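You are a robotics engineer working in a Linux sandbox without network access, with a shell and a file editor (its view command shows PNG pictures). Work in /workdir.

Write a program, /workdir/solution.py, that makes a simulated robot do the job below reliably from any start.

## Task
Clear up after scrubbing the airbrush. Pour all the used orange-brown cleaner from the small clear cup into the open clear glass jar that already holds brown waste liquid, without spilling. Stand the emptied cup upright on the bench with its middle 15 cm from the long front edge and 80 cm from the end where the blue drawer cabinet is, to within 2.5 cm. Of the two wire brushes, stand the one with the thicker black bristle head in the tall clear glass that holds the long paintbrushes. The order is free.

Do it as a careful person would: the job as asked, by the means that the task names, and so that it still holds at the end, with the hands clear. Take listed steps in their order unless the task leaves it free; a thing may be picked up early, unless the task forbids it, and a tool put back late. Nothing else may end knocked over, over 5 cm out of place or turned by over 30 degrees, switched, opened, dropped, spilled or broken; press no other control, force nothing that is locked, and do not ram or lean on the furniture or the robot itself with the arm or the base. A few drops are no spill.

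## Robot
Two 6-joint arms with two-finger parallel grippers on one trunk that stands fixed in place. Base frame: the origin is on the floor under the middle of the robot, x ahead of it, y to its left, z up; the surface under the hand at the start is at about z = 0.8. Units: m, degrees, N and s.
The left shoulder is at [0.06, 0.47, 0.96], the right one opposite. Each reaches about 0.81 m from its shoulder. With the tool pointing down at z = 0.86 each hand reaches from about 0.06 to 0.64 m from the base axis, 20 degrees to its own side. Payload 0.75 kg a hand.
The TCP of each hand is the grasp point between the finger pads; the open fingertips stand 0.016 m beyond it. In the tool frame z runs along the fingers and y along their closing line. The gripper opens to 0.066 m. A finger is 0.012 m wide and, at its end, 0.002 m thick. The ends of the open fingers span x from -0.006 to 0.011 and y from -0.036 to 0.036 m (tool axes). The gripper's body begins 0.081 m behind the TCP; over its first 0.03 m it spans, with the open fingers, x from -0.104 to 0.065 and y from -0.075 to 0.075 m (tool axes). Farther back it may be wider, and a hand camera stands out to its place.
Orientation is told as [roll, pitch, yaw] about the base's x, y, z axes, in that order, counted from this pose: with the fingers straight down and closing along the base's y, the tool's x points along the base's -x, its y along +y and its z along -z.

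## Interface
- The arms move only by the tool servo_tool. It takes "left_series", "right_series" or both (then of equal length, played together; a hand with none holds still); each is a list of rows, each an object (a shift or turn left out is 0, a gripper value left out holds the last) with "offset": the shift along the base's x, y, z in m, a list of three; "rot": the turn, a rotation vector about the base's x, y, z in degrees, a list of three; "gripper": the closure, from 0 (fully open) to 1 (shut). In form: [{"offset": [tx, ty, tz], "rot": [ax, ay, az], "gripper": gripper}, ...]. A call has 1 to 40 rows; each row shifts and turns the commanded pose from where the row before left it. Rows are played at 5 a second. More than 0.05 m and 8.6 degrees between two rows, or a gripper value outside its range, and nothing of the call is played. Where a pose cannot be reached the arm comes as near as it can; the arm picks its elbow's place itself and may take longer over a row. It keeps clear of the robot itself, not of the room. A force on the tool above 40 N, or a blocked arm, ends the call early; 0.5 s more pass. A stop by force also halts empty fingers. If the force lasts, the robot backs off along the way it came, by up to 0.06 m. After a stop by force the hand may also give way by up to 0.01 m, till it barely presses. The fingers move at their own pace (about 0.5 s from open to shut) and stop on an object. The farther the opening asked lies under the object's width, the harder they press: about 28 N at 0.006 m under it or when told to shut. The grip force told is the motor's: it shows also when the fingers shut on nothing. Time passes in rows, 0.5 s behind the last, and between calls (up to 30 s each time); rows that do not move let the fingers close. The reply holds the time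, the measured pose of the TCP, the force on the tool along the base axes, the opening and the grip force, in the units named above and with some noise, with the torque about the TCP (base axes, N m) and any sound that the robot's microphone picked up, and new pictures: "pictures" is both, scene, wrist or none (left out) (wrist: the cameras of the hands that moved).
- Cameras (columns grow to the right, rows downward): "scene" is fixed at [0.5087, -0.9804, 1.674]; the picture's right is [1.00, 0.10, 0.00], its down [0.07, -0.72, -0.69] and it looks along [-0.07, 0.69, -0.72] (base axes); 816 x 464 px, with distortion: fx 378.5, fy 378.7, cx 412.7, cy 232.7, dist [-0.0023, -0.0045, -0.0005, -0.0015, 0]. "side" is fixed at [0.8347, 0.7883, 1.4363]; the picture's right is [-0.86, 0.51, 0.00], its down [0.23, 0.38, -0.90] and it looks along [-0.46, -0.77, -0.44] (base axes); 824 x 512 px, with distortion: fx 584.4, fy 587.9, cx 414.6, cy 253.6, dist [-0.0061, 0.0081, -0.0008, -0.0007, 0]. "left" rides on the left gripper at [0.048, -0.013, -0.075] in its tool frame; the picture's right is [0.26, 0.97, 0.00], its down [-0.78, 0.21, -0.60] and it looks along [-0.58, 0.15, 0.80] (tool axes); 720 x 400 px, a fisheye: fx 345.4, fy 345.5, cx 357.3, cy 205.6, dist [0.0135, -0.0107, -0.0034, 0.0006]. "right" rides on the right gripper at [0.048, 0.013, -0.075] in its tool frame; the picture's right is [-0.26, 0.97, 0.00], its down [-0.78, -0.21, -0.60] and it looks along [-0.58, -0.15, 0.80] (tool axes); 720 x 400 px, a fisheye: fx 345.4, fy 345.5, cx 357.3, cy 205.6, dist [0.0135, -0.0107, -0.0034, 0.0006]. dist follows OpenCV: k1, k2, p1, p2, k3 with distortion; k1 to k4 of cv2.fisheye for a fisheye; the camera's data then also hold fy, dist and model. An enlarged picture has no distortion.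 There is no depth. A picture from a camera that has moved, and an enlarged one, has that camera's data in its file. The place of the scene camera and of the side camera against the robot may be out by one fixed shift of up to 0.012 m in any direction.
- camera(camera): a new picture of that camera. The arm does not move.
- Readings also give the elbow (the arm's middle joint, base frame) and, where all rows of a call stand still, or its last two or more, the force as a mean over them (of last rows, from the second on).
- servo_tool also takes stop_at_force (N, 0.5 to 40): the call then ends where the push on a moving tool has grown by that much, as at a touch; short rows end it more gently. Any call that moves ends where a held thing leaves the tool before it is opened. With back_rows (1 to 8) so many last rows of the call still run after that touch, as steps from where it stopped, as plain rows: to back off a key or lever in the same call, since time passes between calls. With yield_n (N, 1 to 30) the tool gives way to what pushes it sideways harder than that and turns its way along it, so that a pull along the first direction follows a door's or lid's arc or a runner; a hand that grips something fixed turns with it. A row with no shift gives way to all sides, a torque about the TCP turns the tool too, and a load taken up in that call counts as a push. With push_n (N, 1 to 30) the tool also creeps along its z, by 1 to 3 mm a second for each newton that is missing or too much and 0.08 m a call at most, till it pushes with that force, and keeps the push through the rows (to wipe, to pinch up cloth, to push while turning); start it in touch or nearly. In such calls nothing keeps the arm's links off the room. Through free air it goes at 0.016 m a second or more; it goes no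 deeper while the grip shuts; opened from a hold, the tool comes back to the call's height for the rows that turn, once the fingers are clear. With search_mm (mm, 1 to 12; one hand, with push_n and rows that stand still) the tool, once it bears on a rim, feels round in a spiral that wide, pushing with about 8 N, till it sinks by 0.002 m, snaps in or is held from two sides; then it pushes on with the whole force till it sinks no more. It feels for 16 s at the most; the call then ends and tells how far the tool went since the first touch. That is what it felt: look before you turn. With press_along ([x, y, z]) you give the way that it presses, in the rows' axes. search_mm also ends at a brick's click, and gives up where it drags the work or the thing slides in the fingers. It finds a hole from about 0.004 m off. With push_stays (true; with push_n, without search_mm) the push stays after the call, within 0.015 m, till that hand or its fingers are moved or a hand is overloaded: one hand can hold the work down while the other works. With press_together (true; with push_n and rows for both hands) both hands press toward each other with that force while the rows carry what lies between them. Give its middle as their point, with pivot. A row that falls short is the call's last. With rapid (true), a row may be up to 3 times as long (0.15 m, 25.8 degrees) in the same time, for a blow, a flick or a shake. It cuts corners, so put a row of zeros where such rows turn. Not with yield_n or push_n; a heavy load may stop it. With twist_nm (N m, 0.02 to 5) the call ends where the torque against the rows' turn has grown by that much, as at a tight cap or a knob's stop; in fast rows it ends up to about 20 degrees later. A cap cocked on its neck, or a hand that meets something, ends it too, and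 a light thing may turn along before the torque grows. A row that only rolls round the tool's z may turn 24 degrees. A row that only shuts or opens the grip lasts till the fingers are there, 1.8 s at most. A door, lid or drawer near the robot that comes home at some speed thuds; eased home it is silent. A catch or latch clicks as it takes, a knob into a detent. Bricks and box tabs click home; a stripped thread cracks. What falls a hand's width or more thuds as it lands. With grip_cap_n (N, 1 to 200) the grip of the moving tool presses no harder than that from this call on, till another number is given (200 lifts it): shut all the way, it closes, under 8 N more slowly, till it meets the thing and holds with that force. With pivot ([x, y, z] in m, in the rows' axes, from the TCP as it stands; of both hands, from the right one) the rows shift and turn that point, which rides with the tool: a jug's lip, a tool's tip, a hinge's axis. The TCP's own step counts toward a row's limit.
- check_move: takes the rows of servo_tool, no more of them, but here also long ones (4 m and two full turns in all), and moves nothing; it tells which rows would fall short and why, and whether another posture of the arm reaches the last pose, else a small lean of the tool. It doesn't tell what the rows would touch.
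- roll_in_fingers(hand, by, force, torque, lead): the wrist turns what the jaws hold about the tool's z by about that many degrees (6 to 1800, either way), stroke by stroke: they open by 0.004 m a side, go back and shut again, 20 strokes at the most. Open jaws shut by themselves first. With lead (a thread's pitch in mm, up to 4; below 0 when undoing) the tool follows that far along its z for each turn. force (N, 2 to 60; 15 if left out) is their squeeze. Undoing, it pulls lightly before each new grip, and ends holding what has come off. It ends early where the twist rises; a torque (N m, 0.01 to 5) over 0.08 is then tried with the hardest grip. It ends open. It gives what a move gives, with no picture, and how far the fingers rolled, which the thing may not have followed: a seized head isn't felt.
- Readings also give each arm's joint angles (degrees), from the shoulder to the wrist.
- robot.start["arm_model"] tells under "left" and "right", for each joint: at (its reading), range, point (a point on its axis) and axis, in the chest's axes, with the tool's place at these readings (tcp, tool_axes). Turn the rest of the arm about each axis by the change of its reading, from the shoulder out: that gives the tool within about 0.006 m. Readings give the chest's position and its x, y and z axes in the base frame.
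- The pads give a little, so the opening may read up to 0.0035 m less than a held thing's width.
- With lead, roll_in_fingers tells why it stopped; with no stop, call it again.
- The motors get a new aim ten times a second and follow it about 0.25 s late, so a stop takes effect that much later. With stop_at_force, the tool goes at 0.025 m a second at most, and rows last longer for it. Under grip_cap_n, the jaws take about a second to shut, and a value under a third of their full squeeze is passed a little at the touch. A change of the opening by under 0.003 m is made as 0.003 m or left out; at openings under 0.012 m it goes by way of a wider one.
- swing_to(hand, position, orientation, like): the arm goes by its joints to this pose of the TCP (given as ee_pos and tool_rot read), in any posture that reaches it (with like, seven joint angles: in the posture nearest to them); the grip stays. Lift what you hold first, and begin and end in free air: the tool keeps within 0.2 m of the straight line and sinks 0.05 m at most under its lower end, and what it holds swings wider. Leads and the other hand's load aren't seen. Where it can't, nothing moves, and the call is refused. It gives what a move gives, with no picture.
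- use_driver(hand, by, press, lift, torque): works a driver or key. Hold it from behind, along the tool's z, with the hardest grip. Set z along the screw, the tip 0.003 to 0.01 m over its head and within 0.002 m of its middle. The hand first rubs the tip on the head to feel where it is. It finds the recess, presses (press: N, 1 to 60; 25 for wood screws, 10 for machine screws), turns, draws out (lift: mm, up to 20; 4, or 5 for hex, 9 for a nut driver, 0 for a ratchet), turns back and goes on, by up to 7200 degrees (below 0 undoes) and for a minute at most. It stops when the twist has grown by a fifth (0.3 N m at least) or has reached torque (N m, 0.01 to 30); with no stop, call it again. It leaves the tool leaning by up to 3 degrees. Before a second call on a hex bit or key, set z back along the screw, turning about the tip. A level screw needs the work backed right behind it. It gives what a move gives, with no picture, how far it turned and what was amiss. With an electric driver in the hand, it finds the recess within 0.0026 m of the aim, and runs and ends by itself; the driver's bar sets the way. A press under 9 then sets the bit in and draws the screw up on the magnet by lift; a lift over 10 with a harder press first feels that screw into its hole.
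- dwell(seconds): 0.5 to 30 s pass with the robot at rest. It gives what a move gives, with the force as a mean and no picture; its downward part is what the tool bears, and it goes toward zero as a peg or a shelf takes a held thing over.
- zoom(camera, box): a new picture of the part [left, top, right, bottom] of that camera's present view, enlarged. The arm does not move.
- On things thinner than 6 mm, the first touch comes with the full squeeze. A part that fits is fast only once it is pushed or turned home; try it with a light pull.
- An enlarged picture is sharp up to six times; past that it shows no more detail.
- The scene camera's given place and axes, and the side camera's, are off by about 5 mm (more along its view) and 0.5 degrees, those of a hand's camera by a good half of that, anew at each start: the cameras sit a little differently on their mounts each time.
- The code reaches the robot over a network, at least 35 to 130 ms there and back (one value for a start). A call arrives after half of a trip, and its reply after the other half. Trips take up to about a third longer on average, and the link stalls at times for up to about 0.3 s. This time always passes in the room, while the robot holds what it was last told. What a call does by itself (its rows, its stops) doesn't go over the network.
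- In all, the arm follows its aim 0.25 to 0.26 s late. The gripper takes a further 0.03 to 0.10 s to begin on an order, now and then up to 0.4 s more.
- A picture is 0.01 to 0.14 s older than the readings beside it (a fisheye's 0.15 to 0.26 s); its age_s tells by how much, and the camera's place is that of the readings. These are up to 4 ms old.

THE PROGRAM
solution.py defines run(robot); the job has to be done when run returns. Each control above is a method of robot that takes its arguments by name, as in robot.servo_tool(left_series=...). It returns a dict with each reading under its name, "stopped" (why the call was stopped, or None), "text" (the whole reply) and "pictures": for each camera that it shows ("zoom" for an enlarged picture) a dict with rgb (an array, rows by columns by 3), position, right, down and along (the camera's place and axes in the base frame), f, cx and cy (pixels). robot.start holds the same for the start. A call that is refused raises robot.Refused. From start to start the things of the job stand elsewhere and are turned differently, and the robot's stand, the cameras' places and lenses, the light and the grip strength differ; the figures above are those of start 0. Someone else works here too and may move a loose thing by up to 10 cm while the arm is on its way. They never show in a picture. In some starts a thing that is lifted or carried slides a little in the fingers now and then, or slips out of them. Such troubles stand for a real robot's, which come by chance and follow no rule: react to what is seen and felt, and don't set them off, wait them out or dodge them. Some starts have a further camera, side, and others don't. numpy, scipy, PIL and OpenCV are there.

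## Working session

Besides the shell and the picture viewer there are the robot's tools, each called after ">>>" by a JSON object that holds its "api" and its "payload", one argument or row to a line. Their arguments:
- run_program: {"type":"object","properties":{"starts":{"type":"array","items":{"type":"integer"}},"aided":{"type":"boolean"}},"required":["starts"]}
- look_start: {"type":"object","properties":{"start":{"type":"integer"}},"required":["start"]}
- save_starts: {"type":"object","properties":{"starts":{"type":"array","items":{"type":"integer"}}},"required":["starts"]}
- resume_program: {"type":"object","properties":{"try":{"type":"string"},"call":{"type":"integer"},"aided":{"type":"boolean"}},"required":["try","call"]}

Start 0 reads:
time: 0.0
left_ee_pos: [0.3976, 0.4704, 1.1361]
left_tool_rot: [-0.1, 0.6, -0.1]
left_wrist_force: [0.2, 0.6, 0.8]
left_moment: [0.05, 0.06, -0.03]
left_width: 0.066
left_finger_force: 0.1
left_joint angles: [-0.1, -2.0, 0.0, 77.8, 0.1, 104.9, -0.2]
left_elbow: [0.109, 0.4699, 1.2618]
right_ee_pos: [0.3003, -0.1879, 1.1422]
right_tool_rot: [-0.4, 0.4, 0.1]
right_wrist_force: [0.3, 0.3, 0.0]
right_moment: [-0.01, -0.01, -0.01]
right_width: 0.066
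right_finger_force: 0.1
right_joint angles: [49.5, 5.1, 0.0, 67.8, 0.1, 107.7, 49.4]
right_elbow: [0.116, -0.4049, 1.2539]
chest position: [-0.0, -0.0, 0.9601]
chest axes: [[1.0, -0.0002, 0.0], [0.0002, 1.0, 0.0], [0.0, 0.0, 1.0]]
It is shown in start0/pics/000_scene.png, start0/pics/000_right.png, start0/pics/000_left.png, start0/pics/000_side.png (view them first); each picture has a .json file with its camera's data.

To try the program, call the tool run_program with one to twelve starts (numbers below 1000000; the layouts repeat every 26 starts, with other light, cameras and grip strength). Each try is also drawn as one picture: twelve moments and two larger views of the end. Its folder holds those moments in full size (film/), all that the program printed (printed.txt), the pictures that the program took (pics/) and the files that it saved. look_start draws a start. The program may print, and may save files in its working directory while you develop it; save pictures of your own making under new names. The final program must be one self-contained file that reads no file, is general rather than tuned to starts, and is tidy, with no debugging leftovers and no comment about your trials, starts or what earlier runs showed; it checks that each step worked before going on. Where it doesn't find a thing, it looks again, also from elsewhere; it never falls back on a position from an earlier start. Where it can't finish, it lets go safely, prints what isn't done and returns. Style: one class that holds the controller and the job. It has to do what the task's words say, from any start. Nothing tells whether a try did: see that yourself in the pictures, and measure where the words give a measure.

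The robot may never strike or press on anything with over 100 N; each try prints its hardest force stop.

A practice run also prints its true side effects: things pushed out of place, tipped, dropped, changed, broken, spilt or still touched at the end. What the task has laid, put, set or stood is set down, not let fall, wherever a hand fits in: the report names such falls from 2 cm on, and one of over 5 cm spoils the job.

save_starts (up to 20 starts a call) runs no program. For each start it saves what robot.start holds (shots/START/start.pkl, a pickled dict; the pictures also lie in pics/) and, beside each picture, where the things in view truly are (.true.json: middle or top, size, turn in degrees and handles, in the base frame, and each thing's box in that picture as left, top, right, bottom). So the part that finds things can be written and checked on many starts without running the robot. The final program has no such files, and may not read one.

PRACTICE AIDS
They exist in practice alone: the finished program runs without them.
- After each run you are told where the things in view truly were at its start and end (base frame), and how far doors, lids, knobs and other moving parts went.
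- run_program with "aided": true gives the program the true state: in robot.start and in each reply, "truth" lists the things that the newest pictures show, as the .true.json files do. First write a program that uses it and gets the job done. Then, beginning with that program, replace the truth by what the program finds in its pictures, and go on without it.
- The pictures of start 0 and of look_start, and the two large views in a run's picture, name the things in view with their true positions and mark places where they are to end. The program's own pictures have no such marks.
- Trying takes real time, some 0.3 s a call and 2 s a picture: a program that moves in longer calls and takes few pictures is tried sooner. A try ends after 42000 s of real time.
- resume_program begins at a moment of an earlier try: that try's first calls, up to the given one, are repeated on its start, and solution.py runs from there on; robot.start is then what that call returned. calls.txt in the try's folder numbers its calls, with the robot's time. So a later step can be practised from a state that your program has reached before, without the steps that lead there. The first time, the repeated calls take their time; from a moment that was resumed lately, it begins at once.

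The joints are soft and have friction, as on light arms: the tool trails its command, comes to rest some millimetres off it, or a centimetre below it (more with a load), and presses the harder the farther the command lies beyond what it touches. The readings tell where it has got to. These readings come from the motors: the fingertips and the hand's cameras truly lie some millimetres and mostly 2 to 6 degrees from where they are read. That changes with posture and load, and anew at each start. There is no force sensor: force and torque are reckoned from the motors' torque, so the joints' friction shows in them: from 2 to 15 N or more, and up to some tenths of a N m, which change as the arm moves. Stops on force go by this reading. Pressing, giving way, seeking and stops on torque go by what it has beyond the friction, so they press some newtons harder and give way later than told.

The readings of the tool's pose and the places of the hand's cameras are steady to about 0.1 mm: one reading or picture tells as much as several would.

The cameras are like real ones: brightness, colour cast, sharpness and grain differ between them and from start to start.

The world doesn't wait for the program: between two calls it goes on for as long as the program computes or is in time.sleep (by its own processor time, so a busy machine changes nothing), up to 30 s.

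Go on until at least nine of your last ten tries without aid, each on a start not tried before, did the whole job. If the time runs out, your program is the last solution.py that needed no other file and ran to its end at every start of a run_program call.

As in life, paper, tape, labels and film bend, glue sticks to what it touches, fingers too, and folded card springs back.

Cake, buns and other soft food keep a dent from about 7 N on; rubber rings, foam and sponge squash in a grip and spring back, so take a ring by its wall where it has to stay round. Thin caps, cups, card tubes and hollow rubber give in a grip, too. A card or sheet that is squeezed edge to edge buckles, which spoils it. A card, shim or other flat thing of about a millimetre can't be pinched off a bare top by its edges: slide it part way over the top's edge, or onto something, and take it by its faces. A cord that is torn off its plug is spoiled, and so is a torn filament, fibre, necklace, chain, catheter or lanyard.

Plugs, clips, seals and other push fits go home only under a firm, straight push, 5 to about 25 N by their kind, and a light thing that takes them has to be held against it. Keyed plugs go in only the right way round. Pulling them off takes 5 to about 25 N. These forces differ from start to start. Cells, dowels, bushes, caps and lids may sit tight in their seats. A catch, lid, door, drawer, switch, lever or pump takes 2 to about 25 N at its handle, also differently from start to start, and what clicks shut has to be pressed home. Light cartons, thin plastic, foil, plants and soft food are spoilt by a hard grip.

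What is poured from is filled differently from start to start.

```bash
cd /workdir; ls -laR . | head -50; for f in start0/pics/*.json; do echo $f; cat $f; echo; done; nproc; free -g; python3 -c "import cv2, numpy, scipy; print(cv2.__version__, numpy.__version__, scipy.__version__)"; python3 --version; pip list 2>/dev/null
```

```text
.:
total 16
drwxr-xr-x  4 agent agent 4096 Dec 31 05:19 .
drwxr-xr-x 22 root  root  4096 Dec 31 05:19 ..
drwxr-xr-x  2 agent agent 4096 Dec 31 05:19 pics
drwxr-xr-x  3 agent agent 4096 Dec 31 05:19 start0

./pics:
total 8
drwxr-xr-x 2 agent agent 4096 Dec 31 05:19 .
drwxr-xr-x 4 agent agent 4096 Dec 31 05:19 ..

./start0:
total 12
drwxr-xr-x 3 agent agent 4096 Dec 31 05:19 .
drwxr-xr-x 4 agent agent 4096 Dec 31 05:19 ..
drwxr-xr-x 2 agent agent 4096 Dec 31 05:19 pics

./start0/pics:
total 1976
drwxr-xr-x 2 agent agent   4096 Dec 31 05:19 .
drwxr-xr-x 3 agent agent   4096 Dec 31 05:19 ..
-rw-r--r-- 1 agent agent    274 Jan  1  1970 000_left.json
-rw-r--r-- 1 agent agent 418744 Jan  1  1970 000_left.png
-rw-r--r-- 1 agent agent    275 Jan  1  1970 000_right.json
-rw-r--r-- 1 agent agent 428657 Jan  1  1970 000_right.png
-rw-r--r-- 1 agent agent    278 Jan  1  1970 000_scene.json
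-rw-r--r-- 1 agent agent 573101 Jan  1  1970 000_scene.png
-rw-r--r-- 1 agent agent    276 Jan  1  1970 000_side.json
-rw-r--r-- 1 agent agent 570732 Jan  1  1970 000_side.png
start0/pics/000_left.json
{"position": [0.3511, 0.4574, 1.2109], "right": [-0.2556, 0.9668, 0.0017], "down": [0.7826, 0.206, 0.5874], "along": [0.5676, 0.1515, -0.8093], "f": 345.4, "cx": 357.3, "cy": 205.6, "fy": 345.5, "dist": [0.0135, -0.0107, -0.0034, 0.0006], "model": "fisheye", "age_s": 0.173}
start0/pics/000_right.json
{"position": [0.2525, -0.1746, 1.2168], "right": [0.2535, 0.9673, -0.0076], "down": [0.7811, -0.2, 0.5915], "along": [0.5707, -0.1559, -0.8062], "f": 345.4, "cx": 357.3, "cy": 205.6, "fy": 345.5, "dist": [0.0135, -0.0107, -0.0034, 0.0006], "model": "fisheye", "age_s": 0.241}
start0/pics/000_scene.json
{"position": [0.5087, -0.9804, 1.674], "right": [0.9953, 0.0973, 0.0], "down": [0.0705, -0.7209, -0.6894], "along": [-0.0671, 0.6861, -0.7244], "f": 378.5, "cx": 412.7, "cy": 232.7, "fy": 378.7, "dist": [-0.0023, -0.0045, -0.0005, -0.0015, 0], "model": "radial", "age_s": 0.099}
start0/pics/000_side.json
{"position": [0.8347, 0.7883, 1.4363], "right": [-0.8581, 0.5135, 0.0], "down": [0.2284, 0.3816, -0.8957], "along": [-0.46, -0.7685, -0.4448], "f": 584.4, "cx": 414.6, "cy": 253.6, "fy": 587.9, "dist": [-0.0061, 0.0081, -0.0008, -0.0007, 0], "model": "radial", "age_s": 0.123}
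2
               total        used        free      shared  buff/cache   available
Mem:               3           0           3           0           0           3
Swap:              0           0           0
4.12.0 2.3.5 1.16.1
Python 3.13.15
```

View /workdir/start0/pics/000_scene.png

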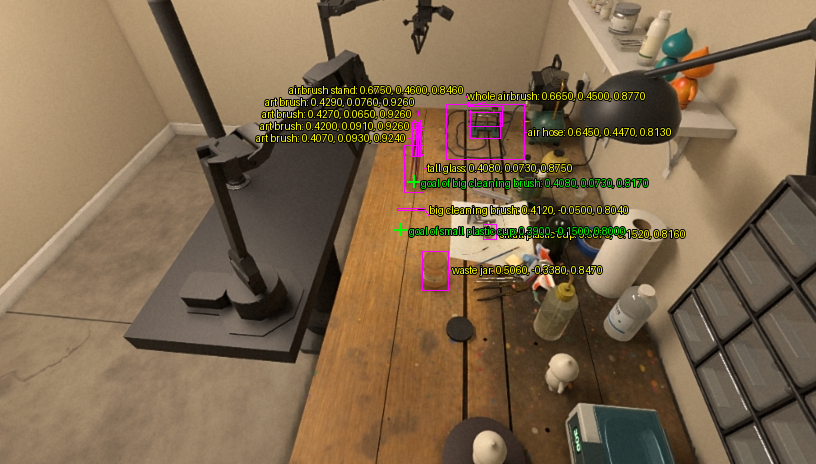

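View /workdir/start0/pics/000_right.png

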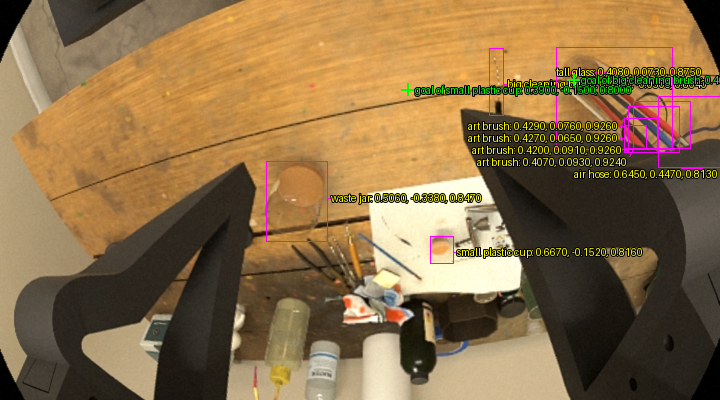

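View /workdir/start0/pics/000_left.png

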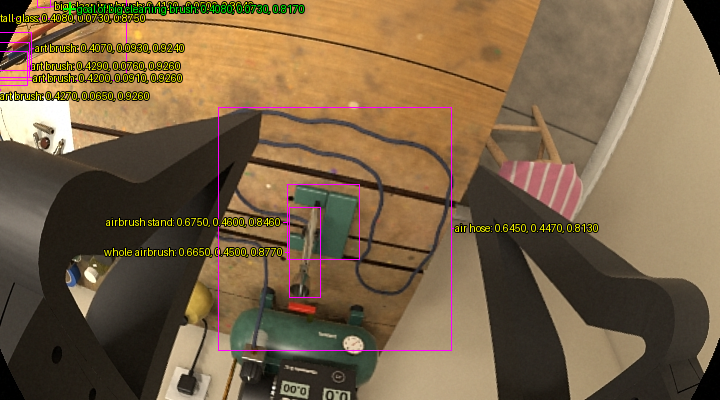

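View /workdir/start0/pics/000_side.png

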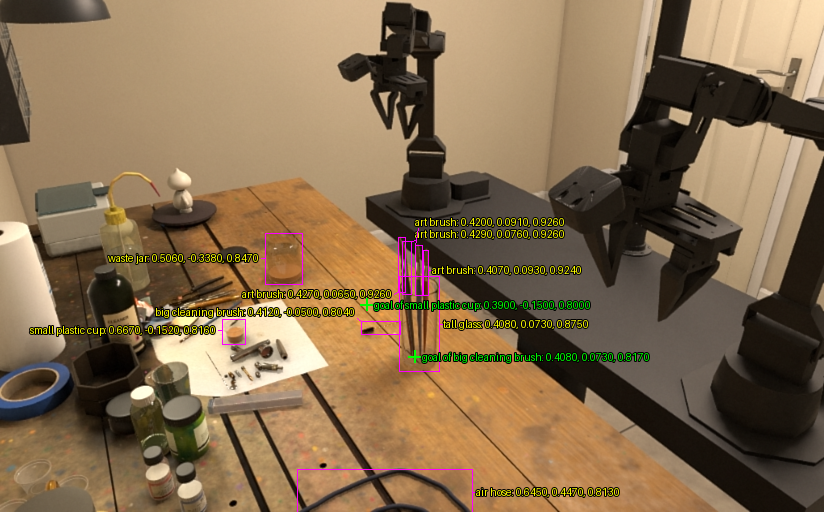

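>>> {"api": "save_starts", "payload": {
  "starts": [0,1,2,3,4,5,6,7,8,9,10,11,12]
}}

```text
shots/0: start.pkl, pics/000_scene.true.json, pics/000_right.true.json, pics/000_left.true.json, pics/000_side.true.json
shots/1: start.pkl, pics/000_scene.true.json, pics/000_right.true.json, pics/000_left.true.json, pics/000_side.true.json
shots/2: start.pkl, pics/000_scene.true.json, pics/000_right.true.json, pics/000_left.true.json, pics/000_side.true.json
shots/3: start.pkl, pics/000_scene.true.json, pics/000_right.true.json, pics/000_left.true.json, pics/000_side.true.json
shots/4: start.pkl, pics/000_scene.true.json, pics/000_right.true.json, pics/000_left.true.json, pics/000_side.true.json
shots/5: start.pkl, pics/000_scene.true.json, pics/000_right.true.json, pics/000_left.true.json, pics/000_side.true.json
shots/6: start.pkl, pics/000_scene.true.json, pics/000_right.true.json, pics/000_left.true.json, pics/000_side.true.json
shots/7: start.pkl, pics/000_scene.true.json, pics/000_right.true.json, pics/000_left.true.json, pics/000_side.true.json
shots/8: start.pkl, pics/000_scene.true.json, pics/000_right.true.json, pics/000_left.true.json, pics/000_side.true.json
shots/9: start.pkl, pics/000_scene.true.json, pics/000_right.true.json, pics/000_left.true.json, pics/000_side.true.json
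shots/10: start.pkl, pics/000_scene.true.json, pics/000_right.true.json, pics/000_left.true.json, pics/000_side.true.json
shots/11: start.pkl, pics/000_scene.true.json, pics/000_right.true.json, pics/000_left.true.json, pics/000_side.true.json
shots/12: start.pkl, pics/000_scene.true.json, pics/000_right.true.json, pics/000_left.true.json, pics/000_side.true.json
```

```bash
cd /workdir; ls -R shots/0; for f in shots/0/pics/*.true.json; do echo $f; cat $f; echo; done; python3 -c "
import pickle
d=pickle.load(open('shots/0/start.pkl','rb'))
for k,v in d.items():
    if k=='pictures':
        for c,p in v.items(): print(c,{a:(b if a!='rgb' else b.shape) for a,b in p.items()})
    else: print(k,repr(v))
"
```

```text
shots/0:
pics
start.pkl

shots/0/pics:
000_left.json
000_left.png
000_left.true.json
000_right.json
000_right.png
000_right.true.json
000_scene.json
000_scene.png
000_scene.true.json
000_side.json
000_side.png
000_side.true.json
shots/0/pics/000_left.true.json
{"time_s": 0.0, "things": [{"name": "small plastic cup", "centre": [0.667, -0.152, 0.816], "size": [0.039, 0.039, 0.032], "yaw": -90.0, "tilt": 1, "foot_top_z": [0.8, 0.832]}, {"name": "waste jar", "centre": [0.506, -0.338, 0.847], "size": [0.072, 0.072, 0.095], "yaw": -18.0, "tilt": 0, "foot_top_z": [0.8, 0.895]}, {"name": "front bench strip", "top": [0.38, -0.15, 0.8], "size": [1.1, 0.25], "yaw": -90.0}, {"name": "big cleaning brush", "centre": [0.412, -0.05, 0.804], "size": [0.009, 0.008, 0.098], "yaw": -90.0, "tilt": 90, "foot_top_z": [0.8, 0.808], "box": [37, -13, 50, 7]}, {"name": "tall glass", "centre": [0.408, 0.073, 0.875], "size": [0.064, 0.062, 0.15], "yaw": -41.0, "tilt": 0, "foot_top_z": [0.8, 0.95], "box": [-11, -43, 126, 80]}, {"name": "art brush", "centre": [0.427, 0.065, 0.926], "size":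 [0.225, 0.009, 0.01], "yaw": -23.0, "tilt": 84, "foot_top_z": [0.814, 1.039], "box": [-18, 68, -5, 77]}, {"name": "art brush", "centre": [0.429, 0.076, 0.926], "size": [0.225, 0.009, 0.01], "yaw": 9.0, "tilt": 87, "foot_top_z": [0.814, 1.039], "box": [-19, 51, 27, 85]}, {"name": "art brush", "centre": [0.407, 0.093, 0.924], "size": [0.225, 0.009, 0.01], "yaw": 54.0, "tilt": 95, "foot_top_z": [0.813, 1.036], "box": [-16, 32, 31, 70]}, {"name": "art brush", "centre": [0.42, 0.091, 0.926], "size": [0.225, 0.009, 0.01], "yaw": 57.0, "tilt": 90, "foot_top_z": [0.814, 1.039], "box": [-17, 42, 29, 77]}, {"name": "whole airbrush", "centre": [0.665, 0.45, 0.877], "size": [0.027, 0.145, 0.08], "yaw": -90.0, "tilt": 0, "foot_top_z": [0.837, 0.918], "box": [289, 207, 320, 297]}, {"name": "air hose", "centre": [0.645, 0.447, 0.813], "corners": [[0.741, 0.285, 0.804], [0.798, 0.616, 0.803], [0.545, 0.614, 0.803], [0.556, 0.276, 0.803]], "top_z": 0.959, "box": [218, 107, 451, 350]}, {"name": "airbrush stand", "centre": [0.675, 0.46, 0.846], "size": [0.09, 0.12, 0.092], "yaw": -90.0, "tilt": 0, "foot_top_z": [0.8, 0.892], "box": [287, 184, 359, 259]}]}
shots/0/pics/000_right.true.json
{"time_s": 0.0, "things": [{"name": "small plastic cup", "centre": [0.667, -0.152, 0.816], "size": [0.039, 0.039, 0.032], "yaw": -90.0, "tilt": 1, "foot_top_z": [0.8, 0.832], "box": [430, 236, 453, 263]}, {"name": "waste jar", "centre": [0.506, -0.338, 0.847], "size": [0.072, 0.072, 0.095], "yaw": -18.0, "tilt": 0, "foot_top_z": [0.8, 0.895], "box": [266, 161, 327, 241]}, {"name": "front bench strip", "top": [0.38, -0.15, 0.8], "size": [1.1, 0.25], "yaw": -90.0}, {"name": "big cleaning brush", "centre": [0.412, -0.05, 0.804], "size": [0.009, 0.008, 0.098], "yaw": -90.0, "tilt": 90, "foot_top_z": [0.8, 0.808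], "box": [489, 48, 503, 115]}, {"name": "tall glass", "centre": [0.408, 0.073, 0.875], "size": [0.064, 0.062, 0.15], "yaw": -41.0, "tilt": 0, "foot_top_z": [0.8, 0.95], "box": [556, 47, 672, 149]}, {"name": "art brush", "centre": [0.427, 0.065, 0.926], "size": [0.225, 0.009, 0.01], "yaw": -23.0, "tilt": 84, "foot_top_z": [0.814, 1.039], "box": [624, 125, 646, 148]}, {"name": "art brush", "centre": [0.429, 0.076, 0.926], "size": [0.225, 0.009, 0.01], "yaw": 9.0, "tilt": 87, "foot_top_z": [0.814, 1.039], "box": [624, 118, 657, 152]}, {"name": "art brush", "centre": [0.407, 0.093, 0.924], "size": [0.225, 0.009, 0.01], "yaw": 54.0, "tilt": 95, "foot_top_z": [0.813, 1.036], "box": [633, 101, 690, 148]}, {"name": "art brush", "centre": [0.42, 0.091, 0.926], "size": [0.225, 0.009, 0.01], "yaw": 57.0, "tilt": 90, "foot_top_z": [0.814, 1.039], "box": [628, 106, 679, 152]}, {"name": "whole airbrush", "centre": [0.665, 0.45, 0.877], "size": [0.027, 0.145, 0.08], "yaw": -90.0, "tilt": 0, "foot_top_z": [0.837, 0.918]}, {"name": "air hose", "centre": [0.645, 0.447, 0.813], "corners": [[0.741, 0.285, 0.804], [0.798, 0.616, 0.803], [0.545, 0.614, 0.803], [0.556, 0.276, 0.803]], "top_z": 0.959, "box": [658, 96, 746, 167]}, {"name": "airbrush stand", "centre": [0.675, 0.46, 0.846], "size": [0.09, 0.12, 0.092], "yaw": -90.0, "tilt": 0, "foot_top_z": [0.8, 0.892]}]}
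shots/0/pics/000_scene.true.json
{"time_s": 0.0, "things": [{"name": "small plastic cup", "centre": [0.667, -0.152, 0.816], "size": [0.039, 0.039, 0.032], "yaw": -90.0, "tilt": 1, "foot_top_z": [0.8, 0.832], "box": [483, 224, 496, 239]}, {"name": "waste jar", "centre": [0.506, -0.338, 0.847], "size": [0.072, 0.072, 0.095], "yaw": -18.0, "tilt": 0, "foot_top_z": [0.8, 0.895], "box": [422, 251, 448, 290]}, {"name": "front bench strip", "top": [0.38, -0.15, 0.8], "size": [1.1, 0.25], "yaw": -90.0}, {"name": "big cleaning brush", "centre": [0.412, -0.05, 0.804], "size": [0.009, 0.008, 0.098], "yaw": -90.0, "tilt": 90, "foot_top_z": [0.8, 0.808], "box": [397, 208, 425, 210]}, {"name": "tall glass", "centre": [0.408, 0.073, 0.875], "size": [0.064, 0.062, 0.15], "yaw": -41.0, "tilt": 0, "foot_top_z": [0.8, 0.95], "box": [404, 145, 423, 192]}, {"name": "art brush", "centre": [0.427, 0.065, 0.926], "size": [0.225, 0.009, 0.01], "yaw": -23.0, "tilt": 84, "foot_top_z": [0.814, 1.039], "box": [418, 130, 423, 155]}, {"name": "art brush", "centre": [0.429, 0.076, 0.926], "size": [0.225, 0.009, 0.01], "yaw": 9.0, "tilt": 87, "foot_top_z": [0.814, 1.039], "box": [421, 127, 423, 154]}, {"name": "art brush", "centre": [0.407, 0.093, 0.924], "size": [0.225, 0.009, 0.01], "yaw": 54.0, "tilt": 95, "foot_top_z": [0.813, 1.036], "box": [412, 122, 418, 156]}, {"name": "art brush", "centre": [0.42, 0.091, 0.926], "size": [0.225, 0.009, 0.01], "yaw": 57.0, "tilt": 90, "foot_top_z": [0.814, 1.039], "box": [416, 124, 420, 156]}, {"name": "whole airbrush", "centre": [0.665, 0.45, 0.877], "size": [0.027, 0.145, 0.08], "yaw": -90.0, "tilt": 0, "foot_top_z": [0.837, 0.918], "box": [467, 106, 502, 126]}, {"name": "air hose", "centre": [0.645, 0.447, 0.813], "corners": [[0.741, 0.285, 0.804], [0.798, 0.616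, 0.803], [0.545, 0.614, 0.803], [0.556, 0.276, 0.803]], "top_z": 0.959, "box": [446, 104, 524, 159]}, {"name": "airbrush stand", "centre": [0.675, 0.46, 0.846], "size": [0.09, 0.12, 0.092], "yaw": -90.0, "tilt": 0, "foot_top_z": [0.8, 0.892], "box": [470, 112, 500, 138]}]}
shots/0/pics/000_side.true.json
{"time_s": 0.0, "things": [{"name": "small plastic cup", "centre": [0.667, -0.152, 0.816], "size": [0.039, 0.039, 0.032], "yaw": -90.0, "tilt": 1, "foot_top_z": [0.8, 0.832], "box": [222, 319, 245, 344]}, {"name": "waste jar", "centre": [0.506, -0.338, 0.847], "size": [0.072, 0.072, 0.095], "yaw": -18.0, "tilt": 0, "foot_top_z": [0.8, 0.895], "box": [265, 233, 302, 284]}, {"name": "front bench strip", "top": [0.38, -0.15, 0.8], "size": [1.1, 0.25], "yaw": -90.0}, {"name": "big cleaning brush", "centre": [0.412, -0.05, 0.804], "size": [0.009, 0.008, 0.098], "yaw": -90.0, "tilt": 90, "foot_top_z": [0.8, 0.808], "box": [361, 321, 400, 334]}, {"name": "tall glass", "centre": [0.408, 0.073, 0.875], "size": [0.064, 0.062, 0.15], "yaw": -41.0, "tilt": 0, "foot_top_z": [0.8, 0.95], "box": [399, 276, 439, 371]}, {"name": "art brush", "centre": [0.427, 0.065, 0.926], "size": [0.225, 0.009, 0.01], "yaw": -23.0, "tilt": 84, "foot_top_z": [0.814, 1.039], "box": [398, 237, 405, 292]}, {"name": "art brush", "centre": [0.429, 0.076, 0.926], "size": [0.225, 0.009, 0.01], "yaw": 9.0, "tilt": 87, "foot_top_z": [0.814, 1.039], "box": [402, 241, 411, 294]}, {"name": "art brush", "centre": [0.407, 0.093, 0.924], "size": [0.225, 0.009, 0.01], "yaw": 54.0, "tilt": 95, "foot_top_z": [0.813, 1.036], "box": [423, 250, 428, 295]}, {"name": "art brush", "centre": [0.42, 0.091, 0.926], "size": [0.225, 0.009, 0.01], "yaw": 57.0, "tilt": 90, "foot_top_z": [0.814, 1.039], "box": [415, 245, 422, 295]},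 {"name": "whole airbrush", "centre": [0.665, 0.45, 0.877], "size": [0.027, 0.145, 0.08], "yaw": -90.0, "tilt": 0, "foot_top_z": [0.837, 0.918]}, {"name": "air hose", "centre": [0.645, 0.447, 0.813], "corners": [[0.741, 0.285, 0.804], [0.798, 0.616, 0.803], [0.545, 0.614, 0.803], [0.556, 0.276, 0.803]], "top_z": 0.959, "box": [297, 469, 472, 513]}, {"name": "airbrush stand", "centre": [0.675, 0.46, 0.846], "size": [0.09, 0.12, 0.092], "yaw": -90.0, "tilt": 0, "foot_top_z": [0.8, 0.892]}]}
stopped None
text 'time: 0.0\nleft_ee_pos: [0.3976, 0.4704, 1.1361]\nleft_tool_rot: [-0.1, 0.6, -0.1]\nleft_wrist_force: [0.2, 0.6, 0.8]\nleft_moment: [0.05, 0.06, -0.03]\nleft_width: 0.066\nleft_finger_force: 0.1\nleft_joint angles: [-0.1, -2.0, 0.0, 77.8, 0.1, 104.9, -0.2]\nleft_elbow: [0.109, 0.4699, 1.2618]\nright_ee_pos: [0.3003, -0.1879, 1.1422]\nright_tool_rot: [-0.4, 0.4, 0.1]\nright_wrist_force: [0.3, 0.3, 0.0]\nright_moment: [-0.01, -0.01, -0.01]\nright_width: 0.066\nright_finger_force: 0.1\nright_joint angles: [49.5, 5.1, 0.0, 67.8, 0.1, 107.7, 49.4]\nright_elbow: [0.116, -0.4049, 1.2539]\nchest position: [-0.0, -0.0, 0.9601]\nchest axes: [[1.0, -0.0002, 0.0], [0.0002, 1.0, 0.0], [0.0, 0.0, 1.0]]'
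time 0.0
left_ee_pos [0.3976, 0.4704, 1.1361]
left_tool_rot [-0.1, 0.6, -0.1]
left_wrist_force [0.2, 0.6, 0.8]
left_moment [0.05, 0.06, -0.03]
left_width 0.066
left_finger_force 0.1
left_joint angles [-0.1, -2.0, 0.0, 77.8, 0.1, 104.9, -0.2]
left_elbow [0.109, 0.4699, 1.2618]
right_ee_pos [0.3003, -0.1879, 1.1422]
right_tool_rot [-0.4, 0.4, 0.1]
right_wrist_force [0.3, 0.3, 0.0]
right_moment [-0.01, -0.01, -0.01]
right_width 0.066
right_finger_force 0.1
right_joint angles [49.5, 5.1, 0.0, 67.8, 0.1, 107.7, 49.4]
right_elbow [0.116, -0.4049, 1.2539]
chest position [-0.0, -0.0, 0.9601]
chest axes [[1.0, -0.0002, 0.0], [0.0002, 1.0, 0.0], [0.0, 0.0, 1.0]]
scene {'position': array([ 0.5087, -0.9804,  1.674 ]), 'right': array([0.9953, 0.0973, 0.    ]), 'down': array([ 0.0705, -0.7209, -0.6894]), 'along': array([-0.0671,  0.6861, -0.7244]), 'f': 378.5, 'cx': 412.7, 'cy': 232.7, 'fy': 378.7, 'dist': array([-0.0023, -0.0045, -0.0005, -0.0015,  0.    ]), 'model': 'radial', 'age_s': 0.099, 'rgb': (464, 816, 3)}
right {'position': array([ 0.2525, -0.1746,  1.2168]), 'right': array([ 0.2535,  0.9673, -0.0076]), 'down': array([ 0.7811, -0.2   ,  0.5915]), 'along': array([ 0.5707, -0.1559, -0.8062]), 'f': 345.4, 'cx': 357.3, 'cy': 205.6, 'fy': 345.5, 'dist': array([ 0.0135, -0.0107, -0.0034,  0.0006]), 'model': 'fisheye', 'age_s': 0.241, 'rgb': (400, 720, 3)}
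left {'position': array([0.3511, 0.4574, 1.2109]), 'right': array([-0.2556,  0.9668,  0.0017]), 'down': array([0.7826, 0.206 , 0.5874]), 'along': array([ 0.5676,  0.1515, -0.8093]), 'f': 345.4, 'cx': 357.3, 'cy': 205.6, 'fy': 345.5, 'dist': array([ 0.0135, -0.0107, -0.0034,  0.0006]), 'model': 'fisheye', 'age_s': 0.173, 'rgb': (400, 720, 3)}
side {'position': array([0.8347, 0.7883, 1.4363]), 'right': array([-0.8581,  0.5135,  0.    ]), 'down': array([ 0.2284,  0.3816, -0.8957]), 'along': array([-0.46  , -0.7685, -0.4448]), 'f': 584.4, 'cx': 414.6, 'cy': 253.6, 'fy': 587.9, 'dist': array([-0.0061,  0.0081, -0.0008, -0.0007,  0.    ]), 'model': 'radial', 'age_s': 0.123, 'rgb': (512, 824, 3)}
arm_model {'left': {'at': [-0.13, -2.04, 0.0, 77.79, 0.11, 104.92, -0.2], 'range': [[-175.0, 175.0], [-104.0, 70.0], [0.0, 0.0], [2.0, 178.0], [-175.0, 175.0], [-105.0, 126.0], [-175.0, 175.0]], 'point': [[0.06, 0.47, -0.048], [0.06, 0.47, 0.0], [0.06, 0.47, 0.0], [0.1089, 0.4701, 0.3019], [0.3027, 0.4705, 0.3511], [0.3996, 0.4708, 0.3758], [0.3984, 0.4706, 0.271]], 'axis': [[0.0, 0.0, -1.0], [-0.0022, 1.0, 0.0], [0.0, 0.0, 0.0], [-0.0022, 1.0, 0.0], [-0.9692, -0.0022, -0.2461], [-0.0018, 1.0, -0.0019], [0.0117, 0.0019, 0.9999]], 'slides': [False, False, False, False, False, False, False], 'tcp': [0.3974, 0.4704, 0.176], 'tool_axes': [[-0.9999, 0.0009, 0.0109], [0.0009, 1.0, -0.0019], [-0.0109, -0.0019, -0.9999]]}, 'right': {'at': [49.52, 5.09, 0.0, 67.77, 0.12, 107.73, 49.41], 'range': [[-175.0, 175.0], [-104.0, 70.0], [0.0, 0.0], [2.0, 178.0], [-175.0, 175.0], [-105.0, 126.0], [-175.0, 175.0]], 'point': [[0.06, -0.47, -0.0481], [0.06, -0.47, 0.0], [0.06, -0.47, 0.0], [0.1158, -0.4046, 0.2935], [0.2399, -0.2592, 0.3525], [0.3019, -0.1866, 0.3819], [0.301, -0.1872, 0.2772]], 'axis': [[0.0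, 0.0, 1.0], [-0.7607, 0.6491, 0.0], [0.0, 0.0, 0.0], [-0.7607, 0.6491, 0.0], [0.6203, 0.7269, 0.2947], [-0.7611, 0.6487, 0.0021], [-0.0082, -0.0064, -0.9999]], 'slides': [False, False, False, False, False, False, False], 'tcp': [0.3003, -0.1878, 0.1822], 'tool_axes': [[-1.0, -0.0018, 0.0074], [-0.0018, 1.0, -0.0064], [-0.0074, -0.0064, -1.0]]}}
```

>>> {"api": "save_starts", "payload": {
  "starts": [13,14,15,16,17,18,19,20,21,22,23,24,25]
}}

```text
shots/13: start.pkl, pics/000_scene.true.json, pics/000_right.true.json, pics/000_left.true.json, pics/000_side.true.json
shots/14: start.pkl, pics/000_scene.true.json, pics/000_right.true.json, pics/000_left.true.json, pics/000_side.true.json
shots/15: start.pkl, pics/000_scene.true.json, pics/000_right.true.json, pics/000_left.true.json, pics/000_side.true.json
shots/16: start.pkl, pics/000_scene.true.json, pics/000_right.true.json, pics/000_left.true.json, pics/000_side.true.json
shots/17: start.pkl, pics/000_scene.true.json, pics/000_right.true.json, pics/000_left.true.json, pics/000_side.true.json
shots/18: start.pkl, pics/000_scene.true.json, pics/000_right.true.json, pics/000_left.true.json, pics/000_side.true.json
shots/19: start.pkl, pics/000_scene.true.json, pics/000_right.true.json, pics/000_left.true.json, pics/000_side.true.json
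shots/20: start.pkl, pics/000_scene.true.json, pics/000_right.true.json, pics/000_left.true.json, pics/000_side.true.json
shots/21: start.pkl, pics/000_scene.true.json, pics/000_right.true.json, pics/000_left.true.json, pics/000_side.true.json
shots/22: start.pkl, pics/000_scene.true.json, pics/000_right.true.json, pics/000_left.true.json, pics/000_side.true.json
shots/23: start.pkl, pics/000_scene.true.json, pics/000_right.true.json, pics/000_left.true.json, pics/000_side.true.json
shots/24: start.pkl, pics/000_scene.true.json, pics/000_right.true.json, pics/000_left.true.json, pics/000_side.true.json
shots/25: start.pkl, pics/000_scene.true.json, pics/000_right.true.json, pics/000_left.true.json, pics/000_side.true.json
```

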